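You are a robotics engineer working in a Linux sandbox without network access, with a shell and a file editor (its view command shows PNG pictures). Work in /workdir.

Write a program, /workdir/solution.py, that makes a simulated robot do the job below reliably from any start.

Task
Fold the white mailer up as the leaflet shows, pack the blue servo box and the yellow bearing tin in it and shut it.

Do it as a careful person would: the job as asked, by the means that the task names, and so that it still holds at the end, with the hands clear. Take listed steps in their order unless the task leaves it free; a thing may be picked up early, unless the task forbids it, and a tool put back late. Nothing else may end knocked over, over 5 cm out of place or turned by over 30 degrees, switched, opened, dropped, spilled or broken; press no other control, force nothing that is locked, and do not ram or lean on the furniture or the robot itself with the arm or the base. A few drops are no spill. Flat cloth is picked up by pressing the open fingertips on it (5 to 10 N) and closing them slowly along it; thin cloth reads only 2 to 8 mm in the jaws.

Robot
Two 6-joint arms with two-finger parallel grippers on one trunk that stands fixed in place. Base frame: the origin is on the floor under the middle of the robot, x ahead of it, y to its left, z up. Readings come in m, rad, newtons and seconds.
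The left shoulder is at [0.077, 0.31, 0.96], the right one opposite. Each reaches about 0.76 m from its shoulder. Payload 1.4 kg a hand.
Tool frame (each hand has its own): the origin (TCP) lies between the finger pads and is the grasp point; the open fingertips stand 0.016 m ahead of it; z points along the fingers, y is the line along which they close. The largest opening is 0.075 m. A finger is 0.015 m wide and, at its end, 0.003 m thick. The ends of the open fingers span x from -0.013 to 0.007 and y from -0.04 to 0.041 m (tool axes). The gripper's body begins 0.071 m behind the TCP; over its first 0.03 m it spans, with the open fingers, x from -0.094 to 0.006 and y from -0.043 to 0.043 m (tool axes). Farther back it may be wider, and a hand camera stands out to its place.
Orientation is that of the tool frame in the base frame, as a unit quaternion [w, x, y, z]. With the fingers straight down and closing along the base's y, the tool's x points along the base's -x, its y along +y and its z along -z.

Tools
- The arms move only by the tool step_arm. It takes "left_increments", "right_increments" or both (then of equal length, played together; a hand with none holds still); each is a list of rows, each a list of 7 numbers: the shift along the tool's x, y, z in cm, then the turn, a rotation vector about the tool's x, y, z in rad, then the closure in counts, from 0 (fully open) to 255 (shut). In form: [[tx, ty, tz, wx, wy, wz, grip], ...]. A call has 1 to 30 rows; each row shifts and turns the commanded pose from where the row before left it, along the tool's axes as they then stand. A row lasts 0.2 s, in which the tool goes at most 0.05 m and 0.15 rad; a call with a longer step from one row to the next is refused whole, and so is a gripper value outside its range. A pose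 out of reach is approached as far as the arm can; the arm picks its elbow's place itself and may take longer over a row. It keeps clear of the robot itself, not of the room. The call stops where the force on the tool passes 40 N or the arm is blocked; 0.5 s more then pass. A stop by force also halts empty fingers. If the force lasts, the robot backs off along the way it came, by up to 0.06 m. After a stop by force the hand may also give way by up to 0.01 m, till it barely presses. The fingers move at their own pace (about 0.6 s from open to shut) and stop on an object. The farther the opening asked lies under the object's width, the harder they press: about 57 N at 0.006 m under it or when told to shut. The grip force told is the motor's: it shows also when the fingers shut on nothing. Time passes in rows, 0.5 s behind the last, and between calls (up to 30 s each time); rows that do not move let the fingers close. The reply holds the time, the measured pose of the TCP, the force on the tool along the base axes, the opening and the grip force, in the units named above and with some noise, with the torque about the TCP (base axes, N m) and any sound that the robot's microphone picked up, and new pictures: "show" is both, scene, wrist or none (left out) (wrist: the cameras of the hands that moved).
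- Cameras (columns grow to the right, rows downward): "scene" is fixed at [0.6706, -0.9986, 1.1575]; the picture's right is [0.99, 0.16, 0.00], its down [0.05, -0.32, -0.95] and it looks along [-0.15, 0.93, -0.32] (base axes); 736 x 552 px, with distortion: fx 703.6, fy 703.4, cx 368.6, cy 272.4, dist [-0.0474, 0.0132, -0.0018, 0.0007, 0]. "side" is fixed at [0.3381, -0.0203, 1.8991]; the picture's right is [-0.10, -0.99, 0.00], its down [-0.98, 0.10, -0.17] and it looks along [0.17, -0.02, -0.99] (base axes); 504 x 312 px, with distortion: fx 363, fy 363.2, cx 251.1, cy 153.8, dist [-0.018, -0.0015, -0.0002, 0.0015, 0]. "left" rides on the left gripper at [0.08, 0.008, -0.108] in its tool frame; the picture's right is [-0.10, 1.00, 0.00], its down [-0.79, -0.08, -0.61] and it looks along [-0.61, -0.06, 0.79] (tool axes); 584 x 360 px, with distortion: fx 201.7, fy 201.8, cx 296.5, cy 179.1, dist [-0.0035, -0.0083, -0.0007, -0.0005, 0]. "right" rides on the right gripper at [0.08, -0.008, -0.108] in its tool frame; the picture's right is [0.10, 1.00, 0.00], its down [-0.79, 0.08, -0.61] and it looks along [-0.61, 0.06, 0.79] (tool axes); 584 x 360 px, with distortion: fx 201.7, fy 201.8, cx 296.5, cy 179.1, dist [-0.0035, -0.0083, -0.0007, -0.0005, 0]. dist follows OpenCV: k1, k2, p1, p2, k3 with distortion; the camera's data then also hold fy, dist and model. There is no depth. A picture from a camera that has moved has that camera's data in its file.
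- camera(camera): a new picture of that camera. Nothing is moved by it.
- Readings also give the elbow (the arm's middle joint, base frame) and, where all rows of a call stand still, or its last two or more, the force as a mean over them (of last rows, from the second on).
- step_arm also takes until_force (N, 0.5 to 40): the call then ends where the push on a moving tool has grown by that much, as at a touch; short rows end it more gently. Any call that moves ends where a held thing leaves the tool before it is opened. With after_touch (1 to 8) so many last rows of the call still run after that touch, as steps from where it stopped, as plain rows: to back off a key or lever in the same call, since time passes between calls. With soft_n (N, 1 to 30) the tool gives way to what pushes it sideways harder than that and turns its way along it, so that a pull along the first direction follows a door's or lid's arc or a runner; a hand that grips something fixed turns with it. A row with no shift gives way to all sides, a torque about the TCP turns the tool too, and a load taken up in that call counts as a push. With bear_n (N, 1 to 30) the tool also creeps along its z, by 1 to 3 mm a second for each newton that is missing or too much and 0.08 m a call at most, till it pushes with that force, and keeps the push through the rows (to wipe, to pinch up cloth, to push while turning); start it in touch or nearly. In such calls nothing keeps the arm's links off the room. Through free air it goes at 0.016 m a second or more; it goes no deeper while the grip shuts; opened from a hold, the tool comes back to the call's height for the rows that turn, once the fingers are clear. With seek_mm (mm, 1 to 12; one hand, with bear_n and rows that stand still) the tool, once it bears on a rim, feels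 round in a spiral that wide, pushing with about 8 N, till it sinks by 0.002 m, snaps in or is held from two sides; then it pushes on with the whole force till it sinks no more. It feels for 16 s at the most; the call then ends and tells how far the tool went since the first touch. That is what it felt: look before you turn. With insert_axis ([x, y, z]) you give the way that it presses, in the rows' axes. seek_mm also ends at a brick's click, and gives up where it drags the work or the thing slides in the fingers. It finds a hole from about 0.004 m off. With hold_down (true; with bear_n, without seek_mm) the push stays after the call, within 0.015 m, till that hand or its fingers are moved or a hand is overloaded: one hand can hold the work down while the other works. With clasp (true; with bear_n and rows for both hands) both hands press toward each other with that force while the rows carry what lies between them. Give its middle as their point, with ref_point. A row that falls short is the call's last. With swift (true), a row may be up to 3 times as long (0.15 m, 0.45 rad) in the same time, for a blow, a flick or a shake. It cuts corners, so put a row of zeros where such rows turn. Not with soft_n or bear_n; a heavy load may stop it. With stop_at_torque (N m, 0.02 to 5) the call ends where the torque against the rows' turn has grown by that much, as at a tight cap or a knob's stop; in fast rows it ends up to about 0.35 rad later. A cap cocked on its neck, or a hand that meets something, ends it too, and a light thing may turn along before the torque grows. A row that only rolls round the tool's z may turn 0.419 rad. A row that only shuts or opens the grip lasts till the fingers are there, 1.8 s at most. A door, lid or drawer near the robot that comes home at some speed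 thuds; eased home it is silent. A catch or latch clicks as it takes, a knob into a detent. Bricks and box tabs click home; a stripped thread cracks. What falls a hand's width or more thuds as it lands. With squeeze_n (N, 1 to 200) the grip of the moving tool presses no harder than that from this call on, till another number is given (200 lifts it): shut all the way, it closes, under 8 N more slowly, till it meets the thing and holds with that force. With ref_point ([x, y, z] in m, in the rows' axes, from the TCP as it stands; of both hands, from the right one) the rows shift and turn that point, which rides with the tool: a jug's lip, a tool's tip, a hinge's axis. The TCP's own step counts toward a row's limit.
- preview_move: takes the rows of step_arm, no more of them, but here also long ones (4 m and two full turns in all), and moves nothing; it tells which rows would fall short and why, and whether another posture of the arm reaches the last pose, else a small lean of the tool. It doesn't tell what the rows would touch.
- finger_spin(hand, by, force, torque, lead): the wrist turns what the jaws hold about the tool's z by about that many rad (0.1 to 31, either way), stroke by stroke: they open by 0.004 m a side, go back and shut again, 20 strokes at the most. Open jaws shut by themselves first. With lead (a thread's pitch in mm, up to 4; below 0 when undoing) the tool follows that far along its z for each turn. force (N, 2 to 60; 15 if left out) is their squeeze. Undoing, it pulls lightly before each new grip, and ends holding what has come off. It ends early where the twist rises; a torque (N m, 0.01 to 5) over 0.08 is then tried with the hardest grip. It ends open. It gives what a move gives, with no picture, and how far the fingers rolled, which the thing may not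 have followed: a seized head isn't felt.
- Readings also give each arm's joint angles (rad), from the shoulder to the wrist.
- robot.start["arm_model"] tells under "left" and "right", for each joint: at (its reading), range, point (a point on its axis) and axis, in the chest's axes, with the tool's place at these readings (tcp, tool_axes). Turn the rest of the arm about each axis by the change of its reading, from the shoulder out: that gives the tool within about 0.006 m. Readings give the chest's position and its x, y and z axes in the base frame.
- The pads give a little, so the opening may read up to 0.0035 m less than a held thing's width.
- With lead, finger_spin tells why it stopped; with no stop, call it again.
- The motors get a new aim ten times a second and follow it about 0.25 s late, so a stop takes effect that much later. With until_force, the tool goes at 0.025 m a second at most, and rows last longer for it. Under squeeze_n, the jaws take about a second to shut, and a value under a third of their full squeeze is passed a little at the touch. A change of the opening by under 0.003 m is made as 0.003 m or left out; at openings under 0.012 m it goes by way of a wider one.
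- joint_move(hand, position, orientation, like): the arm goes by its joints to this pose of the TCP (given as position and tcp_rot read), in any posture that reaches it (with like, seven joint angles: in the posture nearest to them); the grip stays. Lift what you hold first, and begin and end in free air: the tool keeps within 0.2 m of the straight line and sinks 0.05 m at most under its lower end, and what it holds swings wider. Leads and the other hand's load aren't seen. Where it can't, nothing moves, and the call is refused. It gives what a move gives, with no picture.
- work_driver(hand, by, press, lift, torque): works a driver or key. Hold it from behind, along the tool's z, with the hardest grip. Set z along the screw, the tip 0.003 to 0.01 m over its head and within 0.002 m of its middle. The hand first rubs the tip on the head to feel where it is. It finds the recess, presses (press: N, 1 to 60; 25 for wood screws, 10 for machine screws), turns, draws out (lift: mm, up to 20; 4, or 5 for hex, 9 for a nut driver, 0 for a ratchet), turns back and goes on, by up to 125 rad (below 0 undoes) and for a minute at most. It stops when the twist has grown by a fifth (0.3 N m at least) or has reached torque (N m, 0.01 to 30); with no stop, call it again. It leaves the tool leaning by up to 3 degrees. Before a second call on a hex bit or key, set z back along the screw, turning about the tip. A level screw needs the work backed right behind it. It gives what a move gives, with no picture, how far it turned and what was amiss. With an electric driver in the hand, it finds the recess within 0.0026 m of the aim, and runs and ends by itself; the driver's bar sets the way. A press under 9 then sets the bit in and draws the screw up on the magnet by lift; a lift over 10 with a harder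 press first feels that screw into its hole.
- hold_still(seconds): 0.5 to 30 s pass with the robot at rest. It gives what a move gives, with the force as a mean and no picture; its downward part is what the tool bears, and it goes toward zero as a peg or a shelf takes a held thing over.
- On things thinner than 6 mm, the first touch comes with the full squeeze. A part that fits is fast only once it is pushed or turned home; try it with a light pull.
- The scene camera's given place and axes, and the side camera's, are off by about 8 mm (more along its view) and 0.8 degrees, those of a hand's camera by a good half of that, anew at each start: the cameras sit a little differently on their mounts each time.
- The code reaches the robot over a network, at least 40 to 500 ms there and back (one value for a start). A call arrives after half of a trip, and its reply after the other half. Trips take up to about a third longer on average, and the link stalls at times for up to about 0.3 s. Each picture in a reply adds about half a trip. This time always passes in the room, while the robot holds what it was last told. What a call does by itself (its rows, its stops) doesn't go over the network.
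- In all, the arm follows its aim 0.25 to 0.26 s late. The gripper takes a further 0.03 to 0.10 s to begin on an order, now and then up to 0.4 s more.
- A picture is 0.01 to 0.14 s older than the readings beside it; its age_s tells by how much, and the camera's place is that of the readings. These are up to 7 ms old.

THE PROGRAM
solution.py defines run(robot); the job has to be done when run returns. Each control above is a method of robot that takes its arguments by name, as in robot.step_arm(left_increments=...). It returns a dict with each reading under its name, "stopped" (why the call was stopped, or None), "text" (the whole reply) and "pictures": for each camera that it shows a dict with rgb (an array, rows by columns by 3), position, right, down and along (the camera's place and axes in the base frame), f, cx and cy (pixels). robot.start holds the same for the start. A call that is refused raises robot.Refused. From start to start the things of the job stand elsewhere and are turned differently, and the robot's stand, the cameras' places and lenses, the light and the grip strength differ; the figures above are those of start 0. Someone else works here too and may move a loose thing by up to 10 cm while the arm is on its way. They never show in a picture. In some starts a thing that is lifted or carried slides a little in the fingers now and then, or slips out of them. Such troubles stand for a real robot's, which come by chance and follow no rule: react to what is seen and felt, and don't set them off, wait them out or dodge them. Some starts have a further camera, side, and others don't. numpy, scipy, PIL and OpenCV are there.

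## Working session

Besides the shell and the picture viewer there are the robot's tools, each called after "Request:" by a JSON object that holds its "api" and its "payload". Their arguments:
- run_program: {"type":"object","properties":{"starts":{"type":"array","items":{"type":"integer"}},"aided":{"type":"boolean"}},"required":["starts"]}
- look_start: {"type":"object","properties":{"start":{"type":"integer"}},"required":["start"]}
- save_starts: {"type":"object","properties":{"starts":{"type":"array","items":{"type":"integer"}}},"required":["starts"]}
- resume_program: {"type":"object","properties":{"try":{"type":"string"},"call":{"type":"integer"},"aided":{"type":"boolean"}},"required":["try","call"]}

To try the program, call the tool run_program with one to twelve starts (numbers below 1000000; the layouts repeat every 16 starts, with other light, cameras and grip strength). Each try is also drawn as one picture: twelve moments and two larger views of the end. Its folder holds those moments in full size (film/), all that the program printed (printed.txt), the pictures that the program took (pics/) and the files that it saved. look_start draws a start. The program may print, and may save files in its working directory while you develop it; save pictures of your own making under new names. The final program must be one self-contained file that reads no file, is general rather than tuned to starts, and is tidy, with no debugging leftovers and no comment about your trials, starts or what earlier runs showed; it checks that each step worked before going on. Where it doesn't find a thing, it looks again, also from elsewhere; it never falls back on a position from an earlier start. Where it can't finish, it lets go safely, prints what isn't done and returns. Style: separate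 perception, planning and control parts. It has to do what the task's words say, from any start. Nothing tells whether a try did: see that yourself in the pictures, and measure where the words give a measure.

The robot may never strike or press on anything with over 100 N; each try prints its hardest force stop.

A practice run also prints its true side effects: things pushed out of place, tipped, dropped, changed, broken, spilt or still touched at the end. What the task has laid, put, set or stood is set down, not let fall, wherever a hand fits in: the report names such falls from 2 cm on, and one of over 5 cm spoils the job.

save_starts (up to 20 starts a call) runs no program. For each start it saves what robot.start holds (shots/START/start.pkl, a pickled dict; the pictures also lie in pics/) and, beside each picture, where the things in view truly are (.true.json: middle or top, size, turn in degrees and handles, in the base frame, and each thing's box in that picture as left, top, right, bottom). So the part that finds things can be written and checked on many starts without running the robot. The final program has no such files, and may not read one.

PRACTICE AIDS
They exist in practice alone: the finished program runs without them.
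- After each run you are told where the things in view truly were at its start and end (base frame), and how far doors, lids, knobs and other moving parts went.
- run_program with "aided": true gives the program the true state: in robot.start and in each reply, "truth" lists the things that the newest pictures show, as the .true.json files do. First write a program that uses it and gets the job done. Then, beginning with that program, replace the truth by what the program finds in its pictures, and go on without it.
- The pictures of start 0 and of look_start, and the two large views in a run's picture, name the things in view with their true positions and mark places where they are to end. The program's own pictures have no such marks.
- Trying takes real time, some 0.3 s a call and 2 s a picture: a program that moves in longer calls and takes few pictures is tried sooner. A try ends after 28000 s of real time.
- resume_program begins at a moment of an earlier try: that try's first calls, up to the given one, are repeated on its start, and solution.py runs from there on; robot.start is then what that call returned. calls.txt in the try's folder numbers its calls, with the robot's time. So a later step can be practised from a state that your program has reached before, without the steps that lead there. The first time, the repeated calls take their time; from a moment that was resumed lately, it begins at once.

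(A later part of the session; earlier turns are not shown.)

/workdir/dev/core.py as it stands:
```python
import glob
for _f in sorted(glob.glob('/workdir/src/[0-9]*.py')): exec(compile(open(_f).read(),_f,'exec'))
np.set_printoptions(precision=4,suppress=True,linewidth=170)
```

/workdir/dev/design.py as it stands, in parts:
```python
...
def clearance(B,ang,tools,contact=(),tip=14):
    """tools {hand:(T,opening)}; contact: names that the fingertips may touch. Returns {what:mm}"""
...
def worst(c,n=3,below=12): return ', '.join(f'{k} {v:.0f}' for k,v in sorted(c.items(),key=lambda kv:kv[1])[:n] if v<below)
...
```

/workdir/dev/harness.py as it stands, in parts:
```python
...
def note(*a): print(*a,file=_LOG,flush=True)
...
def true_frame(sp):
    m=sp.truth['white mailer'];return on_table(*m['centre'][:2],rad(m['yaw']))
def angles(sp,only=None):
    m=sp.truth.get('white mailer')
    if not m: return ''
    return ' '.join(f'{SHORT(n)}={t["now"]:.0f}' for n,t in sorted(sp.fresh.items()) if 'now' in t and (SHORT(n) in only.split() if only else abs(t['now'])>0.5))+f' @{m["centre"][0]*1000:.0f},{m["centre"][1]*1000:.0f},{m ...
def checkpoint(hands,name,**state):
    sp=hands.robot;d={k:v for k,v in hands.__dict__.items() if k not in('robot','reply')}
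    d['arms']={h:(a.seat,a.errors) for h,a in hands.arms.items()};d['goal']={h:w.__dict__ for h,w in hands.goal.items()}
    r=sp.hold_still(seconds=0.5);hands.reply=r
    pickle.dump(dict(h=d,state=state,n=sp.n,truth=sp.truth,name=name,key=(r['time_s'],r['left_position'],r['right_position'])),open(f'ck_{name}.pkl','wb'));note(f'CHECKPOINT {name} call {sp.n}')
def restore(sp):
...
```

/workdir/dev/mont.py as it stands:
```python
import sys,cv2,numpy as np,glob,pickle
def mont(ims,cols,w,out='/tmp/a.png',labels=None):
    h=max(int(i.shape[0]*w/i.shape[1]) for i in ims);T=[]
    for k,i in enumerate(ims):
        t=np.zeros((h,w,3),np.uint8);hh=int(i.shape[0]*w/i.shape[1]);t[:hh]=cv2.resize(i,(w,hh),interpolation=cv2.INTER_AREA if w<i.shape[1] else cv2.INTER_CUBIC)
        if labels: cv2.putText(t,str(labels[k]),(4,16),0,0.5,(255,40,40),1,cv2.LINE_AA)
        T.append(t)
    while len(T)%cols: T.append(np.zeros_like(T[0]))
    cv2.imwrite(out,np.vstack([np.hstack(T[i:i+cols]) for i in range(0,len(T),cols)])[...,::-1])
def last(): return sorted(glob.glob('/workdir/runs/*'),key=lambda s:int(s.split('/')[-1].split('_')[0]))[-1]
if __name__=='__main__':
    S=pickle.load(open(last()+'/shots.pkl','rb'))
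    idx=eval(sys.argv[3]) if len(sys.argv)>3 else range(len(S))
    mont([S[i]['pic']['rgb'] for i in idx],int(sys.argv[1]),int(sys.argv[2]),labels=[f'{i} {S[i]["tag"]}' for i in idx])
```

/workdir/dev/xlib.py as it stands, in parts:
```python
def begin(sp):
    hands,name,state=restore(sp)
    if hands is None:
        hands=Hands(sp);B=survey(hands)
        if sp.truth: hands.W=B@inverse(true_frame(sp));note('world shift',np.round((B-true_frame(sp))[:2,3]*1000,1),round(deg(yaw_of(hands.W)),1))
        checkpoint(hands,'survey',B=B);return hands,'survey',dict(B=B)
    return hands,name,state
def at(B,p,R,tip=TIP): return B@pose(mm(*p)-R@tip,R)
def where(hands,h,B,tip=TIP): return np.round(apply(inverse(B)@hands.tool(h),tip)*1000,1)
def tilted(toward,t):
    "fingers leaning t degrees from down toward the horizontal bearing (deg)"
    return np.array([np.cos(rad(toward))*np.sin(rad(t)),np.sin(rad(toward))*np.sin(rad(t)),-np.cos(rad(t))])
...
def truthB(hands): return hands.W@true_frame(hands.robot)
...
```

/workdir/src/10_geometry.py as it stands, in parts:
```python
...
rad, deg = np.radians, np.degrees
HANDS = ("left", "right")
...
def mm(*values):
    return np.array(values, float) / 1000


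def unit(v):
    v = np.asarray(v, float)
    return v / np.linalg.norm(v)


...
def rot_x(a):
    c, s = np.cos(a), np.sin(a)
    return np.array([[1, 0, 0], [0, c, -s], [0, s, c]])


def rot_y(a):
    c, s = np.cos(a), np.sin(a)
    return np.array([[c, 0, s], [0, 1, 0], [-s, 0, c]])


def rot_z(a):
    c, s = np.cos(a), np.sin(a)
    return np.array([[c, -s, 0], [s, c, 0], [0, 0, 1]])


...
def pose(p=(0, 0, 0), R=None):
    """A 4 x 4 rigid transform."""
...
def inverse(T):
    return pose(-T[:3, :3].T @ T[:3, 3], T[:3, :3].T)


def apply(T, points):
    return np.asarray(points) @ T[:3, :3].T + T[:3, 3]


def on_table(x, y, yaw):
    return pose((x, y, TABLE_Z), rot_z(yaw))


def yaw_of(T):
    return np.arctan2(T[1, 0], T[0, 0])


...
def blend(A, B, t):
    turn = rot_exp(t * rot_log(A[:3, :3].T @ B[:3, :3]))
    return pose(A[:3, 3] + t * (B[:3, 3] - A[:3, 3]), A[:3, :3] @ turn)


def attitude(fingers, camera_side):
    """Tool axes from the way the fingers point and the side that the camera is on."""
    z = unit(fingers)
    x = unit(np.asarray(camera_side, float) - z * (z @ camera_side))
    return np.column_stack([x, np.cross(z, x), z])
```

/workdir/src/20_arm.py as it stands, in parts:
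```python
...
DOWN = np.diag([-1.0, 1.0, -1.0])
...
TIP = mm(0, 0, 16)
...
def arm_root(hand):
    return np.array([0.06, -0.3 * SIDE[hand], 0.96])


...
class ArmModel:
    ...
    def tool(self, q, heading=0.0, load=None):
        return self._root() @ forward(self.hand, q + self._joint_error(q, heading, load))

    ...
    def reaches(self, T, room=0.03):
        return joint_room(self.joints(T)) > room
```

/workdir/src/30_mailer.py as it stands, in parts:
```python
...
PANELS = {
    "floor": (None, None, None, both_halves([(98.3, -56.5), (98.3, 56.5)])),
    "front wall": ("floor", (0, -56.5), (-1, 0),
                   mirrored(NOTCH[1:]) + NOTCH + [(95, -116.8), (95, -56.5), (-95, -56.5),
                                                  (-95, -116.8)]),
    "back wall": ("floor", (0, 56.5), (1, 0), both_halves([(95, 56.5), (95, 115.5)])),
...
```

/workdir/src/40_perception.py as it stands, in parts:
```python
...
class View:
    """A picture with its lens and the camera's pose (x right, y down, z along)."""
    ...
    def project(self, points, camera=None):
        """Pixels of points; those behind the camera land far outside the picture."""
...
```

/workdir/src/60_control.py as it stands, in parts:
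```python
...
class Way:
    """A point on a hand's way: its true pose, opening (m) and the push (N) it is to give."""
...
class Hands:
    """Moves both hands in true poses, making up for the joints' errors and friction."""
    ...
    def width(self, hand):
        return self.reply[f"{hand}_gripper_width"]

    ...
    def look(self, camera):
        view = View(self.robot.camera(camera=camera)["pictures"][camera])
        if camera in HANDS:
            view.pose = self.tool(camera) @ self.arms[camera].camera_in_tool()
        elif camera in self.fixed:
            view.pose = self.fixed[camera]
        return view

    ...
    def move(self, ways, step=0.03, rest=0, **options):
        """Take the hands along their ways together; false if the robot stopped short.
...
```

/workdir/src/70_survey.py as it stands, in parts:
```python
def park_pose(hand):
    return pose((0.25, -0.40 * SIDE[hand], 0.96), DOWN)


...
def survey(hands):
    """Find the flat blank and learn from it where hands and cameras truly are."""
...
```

Request:
{"api": "resume_program", "payload": {"try": "020_start2", "call": 45, "aided": true}}

```text
start 2: the program ran to its end; ended at 158 s after 37 calls; force stops 1, the hardest at 40 N; side effects: none; picture: runs/021_start2/film.png
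truly, at the start (base frame, m): white mailer middle [0.41, 0.05, 0.741], turned -77.0 degrees; blue servo box middle [0.467, 0.336, 0.75], turned -33.0 degrees; white mailer inside top [0.414, 0.051, 0.743], turned -77.0 degrees; yellow bearing tin middle [0.488, -0.346, 0.748], turned 44.0 degrees; white mailer right front ear middle [0.354, -0.086, 0.741], turned to -0.0 degrees (shut 90.0, open 0.0); white mailer right outer wall middle [0.438, -0.075, 0.741], turned to -0.0 degrees (shut 90.0, open 0.0); white mailer right wall top middle [0.445, -0.107, 0.741], turned to 0.0 degrees (shut 90.0, open 0.0); white mailer right inner wall middle [0.453, -0.138, 0.741], turned to 0.0 degrees (shut 90.0, open 0.0); white mailer front wall middle [0.326, 0.031, 0.741], turned to 0.0 degrees (shut 90.0, open 0.0); white mailer right back ear middle [0.519, -0.048, 0.741], turned to 0.0 degrees (shut 90.0, open 0.0); white mailer back wall middle [0.494, 0.069, 0.741], turned to -0.0 degrees (shut 90.0, open 0.0); white mailer left front ear middle [0.301, 0.148, 0.741], turned to -0.0 degrees (shut 90.0, open 0.0); white mailer left outer wall middle [0.381, 0.175, 0.741], turned to -0.0 degrees (shut 90.0, open 0.0); white mailer right lid wing middle [0.601, -0.018, 0.741], turned to 0.0 degrees (shut 90.0, open 0.0); white mailer left inner wall middle [0.367, 0.238, 0.741], turned to 0.0 degrees (shut 90.0, open 0.0); white mailer left wall top middle [0.374, 0.207, 0.741], turned to 0.0 degrees (shut 90.0, open 0.0)
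truly, at the end (base frame, m): white mailer middle [0.401, -0.138, 0.742], turned -35.0 degrees; blue servo box middle [0.467, 0.336, 0.75], turned -33.0 degrees; white mailer inside top [0.403, -0.134, 0.743], turned -35.0 degrees; yellow bearing tin middle [0.488, -0.346, 0.748], turned 44.0 degrees; white mailer front wall middle [0.351, -0.207, 0.742], turned to 0.2 degrees (shut 90.0, open 0.0); white mailer back wall middle [0.451, -0.067, 0.742], turned to -0.0 degrees (shut 90.0, open 0.0); white mailer right outer wall middle [0.505, -0.212, 0.742], turned to 0.2 degrees (shut 90.0, open 0.0); white mailer right front ear middle [0.449, -0.276, 0.742], turned to 0.3 degrees (shut 90.0, open 0.0); white mailer right wall top middle [0.532, -0.231, 0.742], turned to 0.0 degrees (shut 90.0, open 0.0); white mailer right back ear middle [0.547, -0.138, 0.742], turned to 0.1 degrees (shut 90.0, open 0.0); white mailer left outer wall middle [0.296, -0.063, 0.742], turned to 0.0 degrees (shut 90.0, open 0.0); white mailer left front ear middle [0.254, -0.137, 0.742], turned to 0.1 degrees (shut 90.0, open 0.0); white mailer left back ear middle [0.352, 0.001, 0.742], turned to 0.1 degrees (shut 90.0, open 0.0); white mailer right inner wall middle [0.558, -0.249, 0.742], turned to 0.0 degrees (shut 90.0, open 0.0); white mailer left wall top middle [0.269, -0.044, 0.742], turned to -0.0 degrees (shut 90.0, open 0.0); white mailer lid middle [0.499, 0.001, 0.741], turned to 0.0 degrees (shut 90.0, open 0.0)
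truly, parts that move: white mailer right front ear turns from 90 (shut) to 0 (open) degrees: -0 at the start, -0 to 0.3 on the way, 0.3 at the end; white mailer right outer wall turns from 90 (shut) to 0 (open) degrees: -0 at the start, -0 to 0.3 on the way, 0.2 at the end; white mailer right wall top turns from 90 (shut) to 0 (open) degrees: 0 at the start, 0 to 0 on the way, 0 at the end; white mailer right inner wall turns from 90 (shut) to 0 (open) degrees: 0 at the start, 0 to 0 on the way, 0 at the end; white mailer front wall turns from 90 (shut) to 0 (open) degrees: 0 at the start, 0 to 0.2 on the way, 0.2 at the end; white mailer right back ear turns from 90 (shut) to 0 (open) degrees: 0 at the start, 0 to 0.1 on the way, 0.1 at the end; white mailer back wall turns from 90 (shut) to 0 (open) degrees: -0 at the start, -0 to 0.1 on the way, -0 at the end; white mailer left front ear turns from 90 (shut) to 0 (open) degrees: -0 at the start, -0 to 0.1 on the way, 0.1 at the end
```

```bash
cd /workdir; dev/lg
```

```text
resumed /workdir/runs/020_start2/ck_Q.pkl 0.0007
5 0.02 0 0 -1 finger [3. -46.4 0.6] z 4.0 blank [2. -32. 0.] [-0.1, 0.0, 7.8] [2.4, 4.1, 2.9] @414,-67,-38
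15 0.02 0 0 1 finger [-0.3 4.7 0.4] z 4.9 blank [0. 0. 0.] [3.3, 2.1, 18.5] [0.8, -7.2, 17.8] @413,-68,-38
5 0.004 0 0 -1 finger [2.9 -41.9 0.5] z 3.9 blank [1. -31. 0.] [-1.3, -1.0, 8.2] [2.2, 4.6, 4.0] @408,-82,-37
15 0.004 0 0 1 finger [-0.5 4.6 0.5] z 4.7 blank [0. 0. 0.] [3.0, 1.4, 18.8] [0.5, -8.1, 17.7] @408,-82,-37
8 0.02 0 25 -1 finger [-1.6 -46.3 0.4] z 4.2 blank [-1. -38. 0.] [2.1, 0.5, 10.9] [2.4, 2.7, 4.7] @401,-102,-36
 #69 stopped in row 4 (right hand): the force on the tool passed its limit at 40 N (the readings are from after the stop); the commanded pose is now the measured one stops so far: 1, the hardest at 40
8 0.02 0 25 1 finger [-2.1 17.2 0.8] z 4.0 blank [2. 13. 0.] [-0.1, -1.8, 11.4] [-0.8, -0.2, 0.9] @402,-91,-36
 #70 stops so far: 1, the hardest at 40 N
 #71 stops so far: 1, the hardest at 40 N
 #72 stops so far: 1, the hardest at 40 N
 #73 stops so far: 1, the hardest at 40 N
8 0.02 0.06 0 -1 finger [4.3 -41. 2.6] z 5.7 blank [1. -28. 0.] [-0.9, -1.1, 12.9] [2.5, 5.2, 8.2] @403,-119,-35
 #74 stops so far: 1, the hardest at 40 N
 #75 stops so far: 1, the hardest at 40 N
 #76 stops so far: 1, the hardest at 40 N
 #77 stops so far: 1, the hardest at 40 N
8 0.02 0.02 25 1 finger [2.8 28.9 -0.8] z 6.4 blank [2. 19. 0.] [-1.0, 0.6, 11.1] [-0.3, -7.7, 16.2] @405,-101,-35
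 #78 stops so far: 1, the hardest at 40 N
 #79 stops so far: 1, the hardest at 40 N
 #80 stops so far: 1, the hardest at 40 N
 #81 stops so far: 1, the hardest at 40 N
8 0.02 0.02 25 -1 finger [-4. -49.6 1.6] z 9.2 blank [-4. -38. 0.] [1.9, 0.0, 11.6] [2.3, 3.7, 3.6] @401,-137,-35
 #82 stops so far: 1, the hardest at 40 N
calls 82 real 107
```

```bash
cd /workdir; cat > dev/x.py <<'EOF'
def main(sp):
    hands,name,S=begin(sp);B=S['B']
    hands.move({'left':park_pose('left')})
    B=truthB(hands);h='right'
    def st(tag): note(tag,where(hands,h,B),round(hands.width(h)*1000,1),hands.reply[h+'_gripper_force'],np.round(B[:3,:3].T@hands.reply[h+'_contact_force'],1),np.round(B[:3,:3].T@hands.reply[h+'_torque'],2),angles(sp))
    R=B[:3,:3]@attitude(tilted(-90,-2.3),[-1,0,0])
    T0=at(B,(30,-83.5,1.5),B[:3,:3].T@R)
    def W(up=0,th=0,w=.075,f=0):
        piv=mm(0,-45,3);Rr=rot_x(-rad(th))
        return Way(pose(mm(0,0,up))@B@pose(piv-Rr@piv,Rr)@inverse(B)@T0,w,(0,0,-f))
    hands.move({h:[W(60),W(8)]})
    hands.move({h:W(0,f=12)},step=0.003,rest=1);st('down')
    hands.move({h:W(0,w=.062,f=12)},rest=4,squeeze_n=7);st('pinch')
    hands.look('right','pinch')
    for th in(10,20,30,40):
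        hands.move({h:W(0,th,w=.062,f=12)},step=0.015);st(th)
    hands.look('right');hands.look('scene')
    hands.move({h:W(0,40,w=.075,f=5)},rest=2);st('open')
    hands.move({h:W(50,40,w=.075)});st('free')
EOF
dev/mk dev/x.py
```

```text
(no output)
```

Request:
{"api": "resume_program", "payload": {"try": "020_start2", "call": 45, "aided": true}}

```text
start 2: the program ran to its end; ended at 120 s after 8 calls; force stops 0; side effects: parcel is still touched; picture: runs/022_start2/film.png
truly, at the start (base frame, m): white mailer middle [0.41, 0.05, 0.741], turned -77.0 degrees; blue servo box middle [0.467, 0.336, 0.75], turned -33.0 degrees; white mailer inside top [0.414, 0.051, 0.743], turned -77.0 degrees; yellow bearing tin middle [0.488, -0.346, 0.748], turned 44.0 degrees; white mailer right front ear middle [0.354, -0.086, 0.741], turned to -0.0 degrees (shut 90.0, open 0.0); white mailer right outer wall middle [0.438, -0.075, 0.741], turned to -0.0 degrees (shut 90.0, open 0.0); white mailer right wall top middle [0.445, -0.107, 0.741], turned to 0.0 degrees (shut 90.0, open 0.0); white mailer right inner wall middle [0.453, -0.138, 0.741], turned to 0.0 degrees (shut 90.0, open 0.0); white mailer front wall middle [0.326, 0.031, 0.741], turned to 0.0 degrees (shut 90.0, open 0.0); white mailer right back ear middle [0.519, -0.048, 0.741], turned to 0.0 degrees (shut 90.0, open 0.0); white mailer back wall middle [0.494, 0.069, 0.741], turned to -0.0 degrees (shut 90.0, open 0.0); white mailer left front ear middle [0.301, 0.148, 0.741], turned to -0.0 degrees (shut 90.0, open 0.0); white mailer left outer wall middle [0.381, 0.175, 0.741], turned to -0.0 degrees (shut 90.0, open 0.0); white mailer right lid wing middle [0.601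, -0.018, 0.741], turned to 0.0 degrees (shut 90.0, open 0.0); white mailer left inner wall middle [0.367, 0.238, 0.741], turned to 0.0 degrees (shut 90.0, open 0.0); white mailer left wall top middle [0.374, 0.207, 0.741], turned to 0.0 degrees (shut 90.0, open 0.0)
truly, at the end (base frame, m): white mailer middle [0.411, -0.035, 0.741], turned -39.0 degrees; blue servo box middle [0.467, 0.336, 0.75], turned -33.0 degrees; white mailer inside top [0.414, -0.032, 0.743], turned -39.0 degrees; yellow bearing tin middle [0.488, -0.346, 0.748], turned 44.0 degrees; white mailer front wall middle [0.357, -0.102, 0.742], turned to 0.5 degrees (shut 90.0, open 0.0); white mailer right front ear middle [0.45, -0.177, 0.742], turned to 0.3 degrees (shut 90.0, open 0.0); white mailer right outer wall middle [0.51, -0.117, 0.742], turned to 0.0 degrees (shut 90.0, open 0.0); white mailer right wall top middle [0.536, -0.138, 0.742], turned to -0.0 degrees (shut 90.0, open 0.0); white mailer left front ear middle [0.265, -0.025, 0.742], turned to 0.1 degrees (shut 90.0, open 0.0); white mailer back wall middle [0.466, 0.031, 0.742], turned to -0.0 degrees (shut 90.0, open 0.0); white mailer left outer wall middle [0.312, 0.046, 0.742], turned to 0.1 degrees (shut 90.0, open 0.0); white mailer right inner wall middle [0.56, -0.158, 0.742], turned to 0.0 degrees (shut 90.0, open 0.0); white mailer right back ear middle [0.558, -0.046, 0.742], turned to 0.1 degrees (shut 90.0, open 0.0); white mailer left wall top middle [0.287, 0.067, 0.742], turned to 0.0 degrees (shut 90.0, open 0.0); white mailer left back ear middle [0.372, 0.106, 0.742], turned to 0.1 degrees (shut 90.0, open 0.0); white mailer left inner wall middle [0.262, 0.087, 0.742], turned to 0.0 degrees (shut 90.0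, open 0.0)
truly, parts that move: white mailer right front ear turns from 90 (shut) to 0 (open) degrees: -0 at the start, -0 to 0.3 on the way, 0.3 at the end; white mailer right outer wall turns from 90 (shut) to 0 (open) degrees: -0 at the start, -0 to -0 on the way, 0 at the end; white mailer right wall top turns from 90 (shut) to 0 (open) degrees: 0 at the start, 0 to 0 on the way, -0 at the end; white mailer right inner wall turns from 90 (shut) to 0 (open) degrees: 0 at the start, 0 to 0 on the way, 0 at the end; white mailer front wall turns from 90 (shut) to 0 (open) degrees: 0 at the start, 0 to 0.5 on the way, 0.5 at the end; white mailer right back ear turns from 90 (shut) to 0 (open) degrees: 0 at the start, 0 to 0.1 on the way, 0.1 at the end; white mailer back wall turns from 90 (shut) to 0 (open) degrees: -0 at the start, -0 to -0 on the way, -0 at the end; white mailer left front ear turns from 90 (shut) to 0 (open) degrees: -0 at the start, -0 to 0.1 on the way, 0.1 at the end
```

```bash
cd /workdir; dev/lg; python3 dev/mont.py 3 500
```

```text
resumed /workdir/runs/020_start2/ck_Q.pkl 0.0007
down [29.2 -87.8 2.5] 74.7 0.0 [0.1 -2. 15.6] [0.39 0.02 -0.04] @412,-35,-39
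pinch [28.6 -83.5 2.2] 63.5 1.4 [-0.1 -1.6 15.9] [0.3 0.02 0.03] @411,-35,-39
10 [29. -82.6 8.3] 63.3 0.0 [-0.4 -4. 13.8] [0.34 0.04 0.02] @411,-35,-39
20 [29.3 -82. 14.5] 63.0 0.0 [-0.4 -4.2 12.2] [0.22 0.11 0.02] @411,-35,-39
30 [29.1 -80.2 20.5] 62.8 0.2 [-0.4 -5.2 12.7] [0.18 0.06 0.03] @411,-35,-39
Traceback (most recent call last):
 File "solution.py", line 767, in run
 try: main(sp)
 ~~~~^^^^
 File "solution.py", line 813, in main
 hands.move({h:W(0,th,w=.062,f=12)},step=0.015);st(th)
 ~~~~~~~~~~^^^^^^^^^^^^^^^^^^^^^^^^^^^^^^^^^^^^
 File "solution.py", line 628, in move
 raise Unfinished(f"the {hand} hand cannot reach {np.round(point.tool[:3, 3], 3)}")
<run_path>.Unfinished: the right hand cannot reach [0.379 -0.109 0.779]

calls 53 real 24
```

```bash
cd /workdir; sed -i 's/w=.062/w=.052/g; s/(30,-83.5,1.5)/(-40,-82,1.5)/' dev/x.py; dev/mk dev/x.py
```

```text
(no output)
```

Request:
{"api": "resume_program", "payload": {"try": "020_start2", "call": 45, "aided": true}}

```text
start 2: the program ran to its end; ended at 125 s after 8 calls; force stops 0; side effects: parcel is still touched; picture: runs/023_start2/film.png
truly, at the start (base frame, m): white mailer middle [0.41, 0.05, 0.741], turned -77.0 degrees; blue servo box middle [0.467, 0.336, 0.75], turned -33.0 degrees; white mailer inside top [0.414, 0.051, 0.743], turned -77.0 degrees; yellow bearing tin middle [0.488, -0.346, 0.748], turned 44.0 degrees; white mailer right front ear middle [0.354, -0.086, 0.741], turned to -0.0 degrees (shut 90.0, open 0.0); white mailer right outer wall middle [0.438, -0.075, 0.741], turned to -0.0 degrees (shut 90.0, open 0.0); white mailer right wall top middle [0.445, -0.107, 0.741], turned to 0.0 degrees (shut 90.0, open 0.0); white mailer right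 inner wall middle [0.453, -0.138, 0.741], turned to 0.0 degrees (shut 90.0, open 0.0); white mailer front wall middle [0.326, 0.031, 0.741], turned to 0.0 degrees (shut 90.0, open 0.0); white mailer right back ear middle [0.519, -0.048, 0.741], turned to 0.0 degrees (shut 90.0, open 0.0); white mailer back wall middle [0.494, 0.069, 0.741], turned to -0.0 degrees (shut 90.0, open 0.0); white mailer left front ear middle [0.301, 0.148, 0.741], turned to -0.0 degrees (shut 90.0, open 0.0); white mailer left outer wall middle [0.381, 0.175, 0.741], turned to -0.0 degrees (shut 90.0, open 0.0); white mailer right lid wing middle [0.601, -0.018, 0.741], turned to 0.0 degrees (shut 90.0, open 0.0); white mailer left inner wall middle [0.367, 0.238, 0.741], turned to 0.0 degrees (shut 90.0, open 0.0); white mailer left wall top middle [0.374, 0.207, 0.741], turned to 0.0 degrees (shut 90.0, open 0.0)
truly, at the end (base frame, m): white mailer middle [0.412, -0.035, 0.742], turned -39.0 degrees; blue servo box middle [0.467, 0.336, 0.75], turned -33.0 degrees; white mailer inside top [0.415, -0.032, 0.743], turned -39.0 degrees; yellow bearing tin middle [0.488, -0.346, 0.748], turned 44.0 degrees; white mailer front wall middle [0.358, -0.101, 0.745], turned to 7.1 degrees (shut 90.0, open 0.0); white mailer left front ear middle [0.266, -0.024, 0.745], turned to 0.1 degrees (shut 90.0, open 0.0); white mailer left outer wall middle [0.313, 0.046, 0.742], turned to 0.3 degrees (shut 90.0, open 0.0); white mailer left wall top middle [0.288, 0.067, 0.742], turned to -0.0 degrees (shut 90.0, open 0.0); white mailer right front ear middle [0.452, -0.176, 0.745], turned to 0.3 degrees (shut 90.0, open 0.0); white mailer back wall middle [0.467, 0.032, 0.742], turned to -0.0 degrees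 (shut 90.0, open 0.0); white mailer left inner wall middle [0.263, 0.088, 0.742], turned to 0.0 degrees (shut 90.0, open 0.0); white mailer left back ear middle [0.373, 0.107, 0.742], turned to 0.1 degrees (shut 90.0, open 0.0); white mailer right outer wall middle [0.511, -0.116, 0.742], turned to 0.1 degrees (shut 90.0, open 0.0); white mailer right wall top middle [0.537, -0.137, 0.742], turned to -0.0 degrees (shut 90.0, open 0.0); white mailer right back ear middle [0.559, -0.045, 0.742], turned to 0.1 degrees (shut 90.0, open 0.0); white mailer right inner wall middle [0.562, -0.157, 0.742], turned to 0.0 degrees (shut 90.0, open 0.0)
truly, parts that move: white mailer right front ear turns from 90 (shut) to 0 (open) degrees: -0 at the start, -0 to 0.3 on the way, 0.3 at the end; white mailer right outer wall turns from 90 (shut) to 0 (open) degrees: -0 at the start, -0 to 0.1 on the way, 0.1 at the end; white mailer right wall top turns from 90 (shut) to 0 (open) degrees: 0 at the start, 0 to 0 on the way, -0 at the end; white mailer right inner wall turns from 90 (shut) to 0 (open) degrees: 0 at the start, 0 to 0 on the way, 0 at the end; white mailer front wall turns from 90 (shut) to 0 (open) degrees: 0 at the start, 0 to 21.6 on the way, 7.1 at the end; white mailer right back ear turns from 90 (shut) to 0 (open) degrees: 0 at the start, 0 to 0.1 on the way, 0.1 at the end; white mailer back wall turns from 90 (shut) to 0 (open) degrees: -0 at the start, -0.1 to -0 on the way, -0 at the end; white mailer left front ear turns from 90 (shut) to 0 (open) degrees: -0 at the start, -0 to 0.1 on the way, 0.1 at the end
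```

```bash
cd /workdir; dev/lg; python3 dev/mont.py 3 500
```

```text
resumed /workdir/runs/020_start2/ck_Q.pkl 0.0007
down [-40.8 -87. 2.9] 74.7 0.0 [-0.6 -4.1 16.3] [0.43 -0.01 -0.03] @412,-35,-39
pinch [-40.6 -83.5 2.8] 61.2 8.5 [0.3 -0.4 16.7] [0.22 -0.01 0.04] @412,-35,-39
10 [-41.4 -82.7 9. ] 61.0 7.5 [0.7 -5.4 13.6] [0.51 0.1 -0.03] FW=11 @412,-35,-39
20 [-40.7 -82.1 14.5] 60.5 5.0 [-0.9 -4.3 13. ] [0.47 0.05 0.03] FW=22 @412,-35,-39
30 [-40.3 -78.5 18.7] 52.2 0.0 [-0.5 -3.2 11.7] [0.12 0.11 0.03] FW=7 @412,-35,-39
Traceback (most recent call last):
 File "solution.py", line 767, in run
 try: main(sp)
 ~~~~^^^^
 File "solution.py", line 813, in main
 hands.move({h:W(0,th,w=.052,f=12)},step=0.015);st(th)
 ~~~~~~~~~~^^^^^^^^^^^^^^^^^^^^^^^^^^^^^^^^^^^^
 File "solution.py", line 628, in move
 raise Unfinished(f"the {hand} hand cannot reach {np.round(point.tool[:3, 3], 3)}")
<run_path>.Unfinished: the right hand cannot reach [0.327 -0.063 0.778]

calls 53 real 24
```

```bash
cd /workdir; cat > dev/t8.py <<'EOF'
from core import *
import pickle
from mont import mont
ims=[]
for k in range(16):
    s=pickle.load(open(f'/workdir/shots/{k}/start.pkl','rb'));v=View(s['pictures']['side'])
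    xs=np.arange(0.92,0.05,-0.003);ys=np.arange(0.62,-0.62,-0.003)
    P=np.stack([*np.meshgrid(xs,ys,indexing='ij'),np.full((len(xs),len(ys)),.74)],-1);px=v.project(P).astype(np.float32)
    im=cv2.remap(v.rgb,px[...,0],px[...,1],cv2.INTER_LINEAR)
    for x in(.2,.4,.6,.8): im[int((0.92-x)/.003),::6]=(0,255,0)
    for y in(-.4,-.2,0,.2,.4): im[::6,int((0.62-y)/.003)]=(0,255,0)
    ims.append(im)
mont(ims,4,380,labels=list(range(16)))
EOF
cd dev; python3 t8.py
```

```text
(no output)
```

View /tmp/a.png

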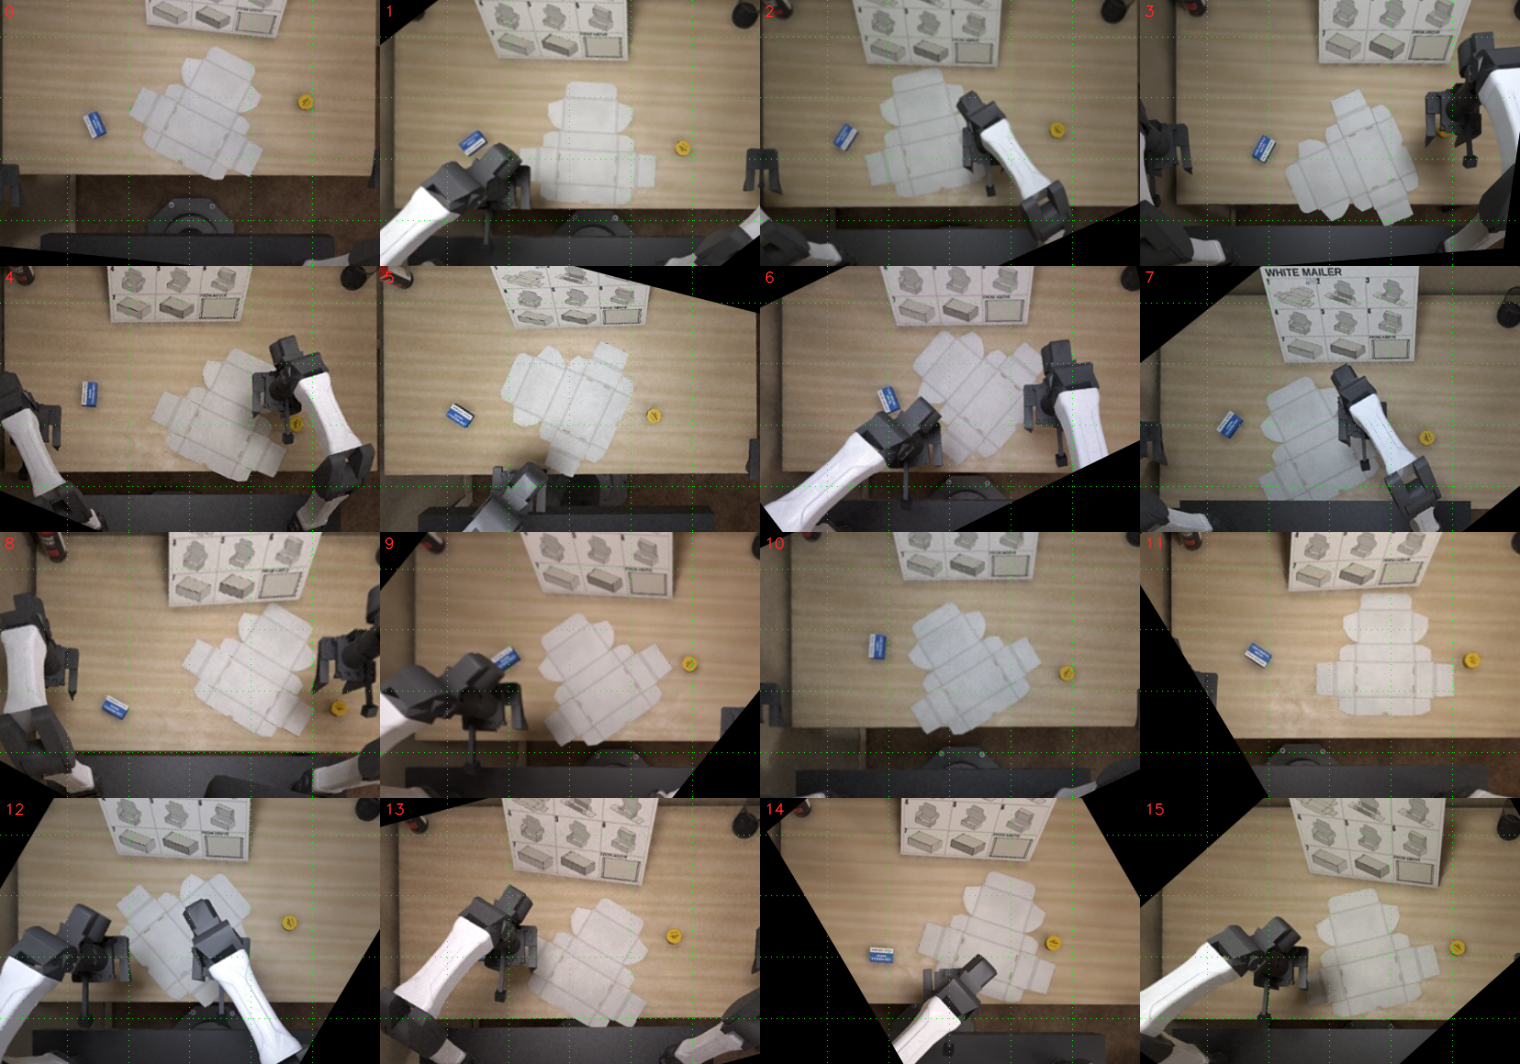

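```bash
cd /workdir; cat >> dev/design.py <<'EOF'

def tilted(toward,t): return np.array([np.cos(rad(toward))*np.sin(rad(t)),np.sin(rad(toward))*np.sin(rad(t)),-np.cos(rad(t))])
def att(toward,t,roll=0):
    "fingers lean t toward the bearing; roll 0: camera side underneath (behind), +-90: camera level"
    return rot_z(rad(toward))@rot_y(-rad(t))@DOWN@rot_z(rad(roll))
def at(B,p,R,tip=TIP): return B@pose(mm(*p)-R@tip,R)
def P_(x,y=0,yaw=-90): return on_table(x,y,rad(yaw))
def search(f,*grids,n=5):
    import itertools
    out=[]
    for g in itertools.product(*grids):
        c={}
        for d in f(*g):
            for k,v in d.items(): c[k]=min(c.get(k,99),v)
            if min(c.values())<-15: break
        out.append((min(c.values()),g,worst(c,4,25)))
    for o in sorted(out,key=lambda o:-o[0])[:n]: print(round(o[0]),o[1],o[2])
EOF
cat > dev/d1.py <<'EOF'
from design import *
import time
t=time.time()
for xm,yaw in((.32,-90),(.37,-90),(.42,-90),(.42,-75)):
    B=P_(xm,0,yaw);print('xm',xm,yaw,'wing pinch')
    def f(phi):
        for th in(0,35):
            piv=mm(-78,0,3);Rr=rot_y(rad(th));T=B@pose(piv-Rr@piv,Rr)@at(np.eye(4),(-110,175,3),att(90,phi))
            yield {k:v for k,v in clearance(B,{},{'left':(T,.06)},list(PANELS)).items() if 'reach' in k or 'shelf' in k}
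    search(f,range(0,41,5),n=3)
    print('holder')
    def f(b,l,r,x):
        yield clearance(B,{'back wall':140,'lid':6},{'right':(at(B,(x,-35,7),att(b,l,r)),0)},['floor','front wall'])
    search(f,range(90,171,15),(48,54),(-90,90),(20,60),n=3)
    print(time.time()-t)
EOF
cd dev; python3 d1.py
```

```text
xm 0.32 -90 wing pinch
99 (25,) 
99 (30,) 
99 (35,) 
holder
-4 (165, 48, -90, 60) r:shelf -4, r:right lid wing -1, r:lid -1, r:tuck flap -1
-5 (165, 48, -90, 20) r:shelf -5, r:lid -1, r:tuck flap -1, r:right lid wing -1
-8 (165, 48, 90, 20) r:shelf -8, r:right back ear -1, r:lid -1, r:right lid wing -1
2.1961119174957275
xm 0.37 -90 wing pinch
99 (35,) 
99 (40,) 
79 (30,) 
holder
-1 (150, 54, -90, 60) r:shelf -1, r:lid -1, r:right lid wing -0, r:tuck flap 2
-1 (150, 54, -90, 20) r:tuck flap -1, r:shelf -1, r:lid -1, r:right lid wing -0
-1 (90, 48, -90, 20) r:lid -1, r:tuck flap -1, r:shelf 0, r:left lid wing 12
4.021441221237183
xm 0.42 -90 wing pinch
93 (40,) 
34 (35,) 
-26 (0,) l:reach -26
holder
0 (90, 54, -90, 20) r:tuck flap -0, r:lid 0, r:table 9, r:front wall 11
0 (90, 54, -90, 60) r:tuck flap -0, r:lid 0, r:table 9, r:front wall 11
-1 (150, 54, -90, 60) r:lid -1, r:right lid wing -0, r:tuck flap 2, r:right front ear 6
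6.261317253112793
xm 0.42 -75 wing pinch
92 (40,) 
40 (35,) 
-26 (0,) l:reach -26
holder
0 (90, 54, 90, 20) r:tuck flap -0, r:lid 0, r:right lid wing 1, r:right front ear 8
0 (90, 54, 90, 60) r:tuck flap -0, r:lid 0, r:right lid wing 0, r:right front ear 8
0 (90, 54, -90, 20) r:tuck flap -0, r:lid 0, r:table 9, r:front wall 11
8.552807092666626
```

```bash
cd /workdir; cat > dev/xlib.py <<'EOF'
def begin(sp):
    hands,name,state=restore(sp)
    if hands is None:
        hands=Hands(sp);B=survey(hands)
        if sp.truth: hands.W=B@inverse(true_frame(sp));note('world shift',np.round((B-true_frame(sp))[:2,3]*1000,1),round(deg(yaw_of(hands.W)),1))
        checkpoint(hands,'survey',B=B);return hands,'survey',dict(B=B)
    return hands,name,state
def at(B,p,R,tip=TIP): return B@pose(mm(*p)-R@tip,R)
def where(hands,h,B,tip=TIP): return np.round(apply(inverse(B)@hands.tool(h),tip)*1000,1)
def att(toward,t,roll=0): return rot_z(rad(toward))@rot_y(-rad(t))@DOWN@rot_z(rad(roll))
def tilted(toward,t): return att(toward,t)[:,2]
def truthB(hands): return hands.W@true_frame(hands.robot)
def now(sp,n): return sp.truth['white mailer '+n]['now']
def status(hands,B,tag,*hs):
    note(tag,*[f"{h[0]}{where(hands,h,B)} w{hands.width(h)*1000:.0f}/{hands.reply[h+'_gripper_force']:.0f} F{np.round(B[:3,:3].T@hands.reply[h+'_contact_force']).astype(int)}" for h in hs],angles(hands.robot))
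def lowest(R,w=0):
    "how far the fingertips' lowest corner lies under their middle (mm)"
    return 6.3*abs(R[2,0])+(4+w*500)*abs(R[2,1])
def drag(hands,A,C,spots,press=4,mu=0.7,trail=0.2,step=0.02):
    T=np.linspace(0,1,7);P={h:np.array([apply(blend(A,C,t),mm(*spots[h],3)) for t in T]) for h in HANDS};ways={}
    for h in HANDS:
        d=unit(P[h][-1]-P[h][0])
        for out in np.arange(0,1,.05):
            R=attitude(np.array([0,0,-1])-trail*d+out*unit((P[h].mean(0)-arm_root(h))*[1,1,0]),[-1,0,0])
            if all(hands.arms[h].reaches(pose(p-R@TIP,R),0.08) for p in P[h]): break
        D=np.gradient(P[h],axis=0);D/=np.linalg.norm(D,axis=1)[:,None]
        def W(k,up,f=0,g=0): return Way(pose(P[h][k]+mm(0,0,up+lowest(R))-R@TIP,R),0,f*(g*D[k]-[0,0,1]))
        ways[h]=[[W(0,50),W(0,8)],[W(0,0,press)],[W(0,0,press,mu)]+[W(k,0,press,mu) for k in range(1,7)],[W(6,0,press/2),W(6,10),W(6,50)]]
    for k,(s,r) in enumerate(((.03,0),(.004,0),(step,1),(.02,0))):
        hands.move({h:ways[h][k] for h in HANDS},step=s,rest=r)
        if k in(1,2): status(hands,(A,C)[k-1],'drag',*HANDS)
    note('wanted',np.round((inverse(hands.W)@C)[:2,3]*1000),round(deg(yaw_of(inverse(hands.W)@C))),'got',angles(hands.robot))
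EOF
cat > dev/x.py <<'EOF'
def main(sp):
    hands,name,S=begin(sp);B=S['B']
    S={'left':(-185,0),'right':(185,0)}
    drag(hands,B,on_table(.37,0,rad(-115)),S)
    drag(hands,truthB(hands),on_table(.39,0,rad(-70)),S,press=7)
    drag(hands,truthB(hands),on_table(.36,-0.02,rad(-92)),S,press=2.5)
    checkpoint(hands,'P',B=truthB(hands))
    B=truthB(hands);h='left'
    T0=at(np.eye(4),(-109,178,1.5+3),rot_y(rad(-2.5))@att(90,30))
    def W(up=0,th=0,w=.07,f=0):
        piv=mm(-76,0,3);Rr=rot_y(rad(th))
        return Way(pose(mm(0,0,up))@B@pose(piv-Rr@piv,Rr)@T0,w,(0,0,-f))
    hands.move({h:[W(50),W(8)]})
    hands.move({h:W(0,f=12)},step=0.003,rest=1);status(hands,B,'down',h)
    hands.move({h:W(0,w=.045,f=12)},rest=3,squeeze_n=7);status(hands,B,'pinch',h)
    hands.move({h:W(0,35,w=.045,f=12)},step=0.02);status(hands,B,'up',h)
    hands.look('left')
    hands.move({h:W(0,35,w=.075,f=5)},rest=2)
    hands.move({h:W(50,35,w=.075)});status(hands,B,'free',h)
    checkpoint(hands,'wing',B=truthB(hands))
EOF
dev/mk dev/x.py
```

```text
(no output)
```

Request:
{"api": "resume_program", "payload": {"try": "008_start2", "call": 40, "aided": true}}

```text
start 2: the program ran to its end; ended at 137 s after 21 calls; force stops 1, the hardest at 40 N; side effects: none; picture: runs/024_start2/film.png
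truly, at the start (base frame, m): white mailer middle [0.41, 0.05, 0.741], turned -77.0 degrees; blue servo box middle [0.467, 0.336, 0.75], turned -33.0 degrees; white mailer inside top [0.414, 0.051, 0.743], turned -77.0 degrees; yellow bearing tin middle [0.488, -0.346, 0.748], turned 44.0 degrees; white mailer right front ear middle [0.354, -0.086, 0.741], turned to -0.0 degrees (shut 90.0, open 0.0); white mailer right outer wall middle [0.438, -0.075, 0.741], turned to -0.0 degrees (shut 90.0, open 0.0); white mailer right wall top middle [0.445, -0.107, 0.741], turned to 0.0 degrees (shut 90.0, open 0.0); white mailer right inner wall middle [0.453, -0.138, 0.741], turned to 0.0 degrees (shut 90.0, open 0.0); white mailer front wall middle [0.326, 0.031, 0.741], turned to 0.0 degrees (shut 90.0, open 0.0); white mailer right back ear middle [0.519, -0.048, 0.741], turned to 0.0 degrees (shut 90.0, open 0.0); white mailer back wall middle [0.494, 0.069, 0.741], turned to -0.0 degrees (shut 90.0, open 0.0); white mailer left front ear middle [0.301, 0.148, 0.741], turned to -0.0 degrees (shut 90.0, open 0.0); white mailer left outer wall middle [0.381, 0.175, 0.741], turned to -0.0 degrees (shut 90.0, open 0.0); white mailer right lid wing middle [0.601, -0.018, 0.741], turned to 0.0 degrees (shut 90.0, open 0.0); white mailer left inner wall middle [0.367, 0.238, 0.741], turned to 0.0 degrees (shut 90.0, open 0.0); white mailer left wall top middle [0.374, 0.207, 0.741], turned to 0.0 degrees (shut 90.0, open 0.0)
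truly, at the end (base frame, m): white mailer middle [0.386, -0.009, 0.742], turned -87.0 degrees; blue servo box middle [0.467, 0.336, 0.75], turned -33.0 degrees; white mailer inside top [0.39, -0.009, 0.743], turned -87.0 degrees; yellow bearing tin middle [0.488, -0.346, 0.748], turned 44.0 degrees; white mailer right inner wall middle [0.396, -0.202, 0.742], turned to 0.1 degrees (shut 90.0, open 0.0); white mailer right wall top middle [0.395, -0.169, 0.742], turned to -0.1 degrees (shut 90.0, open 0.0); white mailer left lid wing middle [0.552, 0.108, 0.742], turned to 1.3 degrees (shut 90.0, open 0.0); white mailer right outer wall middle [0.393, -0.137, 0.742], turned to 0.0 degrees (shut 90.0, open 0.0); white mailer right front ear middle [0.308, -0.133, 0.742], turned to 0.0 degrees (shut 90.0, open 0.0); white mailer lid middle [0.557, 0.0, 0.742], turned to 0.0 degrees (shut 90.0, open 0.0); white mailer left back ear middle [0.465, 0.115, 0.742], turned to 0.2 degrees (shut 90.0, open 0.0); white mailer tuck flap middle [0.637, 0.004, 0.742], turned to 0.1 degrees (shut 90.0, open 0.0); white mailer right back ear middle [0.477, -0.124, 0.742], turned to 0.0 degrees (shut 90.0, open 0.0); white mailer back wall middle [0.473, -0.004, 0.742], turned to -0.1 degrees (shut 90.0, open 0.0); white mailer left outer wall middle [0.38, 0.119, 0.742], turned to 0.1 degrees (shut 90.0, open 0.0); white mailer left wall top middle [0.378, 0.152, 0.742], turned to -0.1 degrees (shut 90.0, open 0.0)
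truly, parts that move: white mailer right front ear turns from 90 (shut) to 0 (open) degrees: -0 at the start, -0 to -0 on the way, 0 at the end; white mailer right outer wall turns from 90 (shut) to 0 (open) degrees: -0 at the start, -0 to -0 on the way, 0 at the end; white mailer right wall top turns from 90 (shut) to 0 (open) degrees: 0 at the start, -0.5 to 0 on the way, -0.1 at the end; white mailer right inner wall turns from 90 (shut) to 0 (open) degrees: 0 at the start, 0 to 0.5 on the way, 0.1 at the end; white mailer front wall turns from 90 (shut) to 0 (open) degrees: 0 at the start, 0 to 0.1 on the way, 0.1 at the end; white mailer right back ear turns from 90 (shut) to 0 (open) degrees: 0 at the start, 0 to 0.1 on the way, 0 at the end; white mailer back wall turns from 90 (shut) to 0 (open) degrees: -0 at the start, -0.1 to -0 on the way, -0.1 at the end; white mailer left front ear turns from 90 (shut) to 0 (open) degrees: -0 at the start, -0 to 0.1 on the way, 0.1 at the end
```

```bash
cd /workdir; dev/lg
```

```text
resumed /workdir/runs/008_start2/ck_survey.pkl 0.0004
drag l[-184.2 0.3 5.5] w0/41 F[-2 -3 6] r[184.7 -3.5 3.7] w0/41 F[1 -2 8] @410,50,-77
 #43 right hand out of reach, approached as far as the arm can: row 13 (row 13: the arm would meet the robot's body; short by 0.012 m and 0.0 rad)
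drag l[-182.8 9.3 2.9] w0/42 F[-1 -11 5] r[182.6 7.4 4.5] w0/42 F[-1 4 6] @403,5,-107
 #44 right hand out of reach, approached as far as the arm can: row 1 (row 1: the arm would meet the robot's body; short by 0.012 m and 0.035 rad)
wanted [382. 4.] -114 got @403,5,-107
drag l[-181.5 2.8 3.8] w0/42 F[0 -5 21] r[203. -23.3 4. ] w0/42 F[1 0 16] @403,6,-107
drag l[-158.6 46.3 4.9] w0/41 F[-1 8 16] r[191. -56.7 5.2] w0/42 F[2 -7 12] @406,-3,-86
wanted [402. 5.] -69 got @399,-2,-83
 #49 stopped in row 6 (right hand): the force on the tool passed its limit at 40 N (the readings are from after the stop); the commanded pose is now the measured one stops so far: 1, the hardest at 40
 #50 stops so far: 1, the hardest at 40 N
drag l[-181.5 0.3 4.4] w0/42 F[3 1 3] r[189. -23. 3.6] w0/0 F[1 -5 8] @399,-2,-83
 #51 stops so far: 1, the hardest at 40 N
drag l[-183.9 1.2 4.5] w0/41 F[-2 -3 4] r[184.8 -3. 5.5] w0/0 F[-2 4 2] @386,-11,-87
 #52 stops so far: 1, the hardest at 40 N
wanted [373. -16.] -91 got @386,-11,-87
 #53 stops so far: 1, the hardest at 40 N
CHECKPOINT P call 53
 #54 stops so far: 1, the hardest at 40 N
 #55 stops so far: 1, the hardest at 40 N
down l[-111.6 176.3 7.8] w70/0 F[-2 -4 18] LLW=1 @386,-11,-87
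 #56 stops so far: 1, the hardest at 40 N
pinch l[-111. 176.3 7.6] w62/4 F[0 -2 17] LLW=1 @386,-9,-87
 #57 stops so far: 1, the hardest at 40 N
up l[-98.8 176. 22.2] w47/0 F[-4 -5 14] LLW=1 @387,-9,-87
 #59 stops so far: 1, the hardest at 40 N
 #60 stops so far: 1, the hardest at 40 N
free l[-101.8 182.8 78. ] w75/0 F[2 3 -1] LLW=1 @386,-9,-87
 #61 stops so far: 1, the hardest at 40 N
CHECKPOINT wing call 61
calls 61 real 54
```

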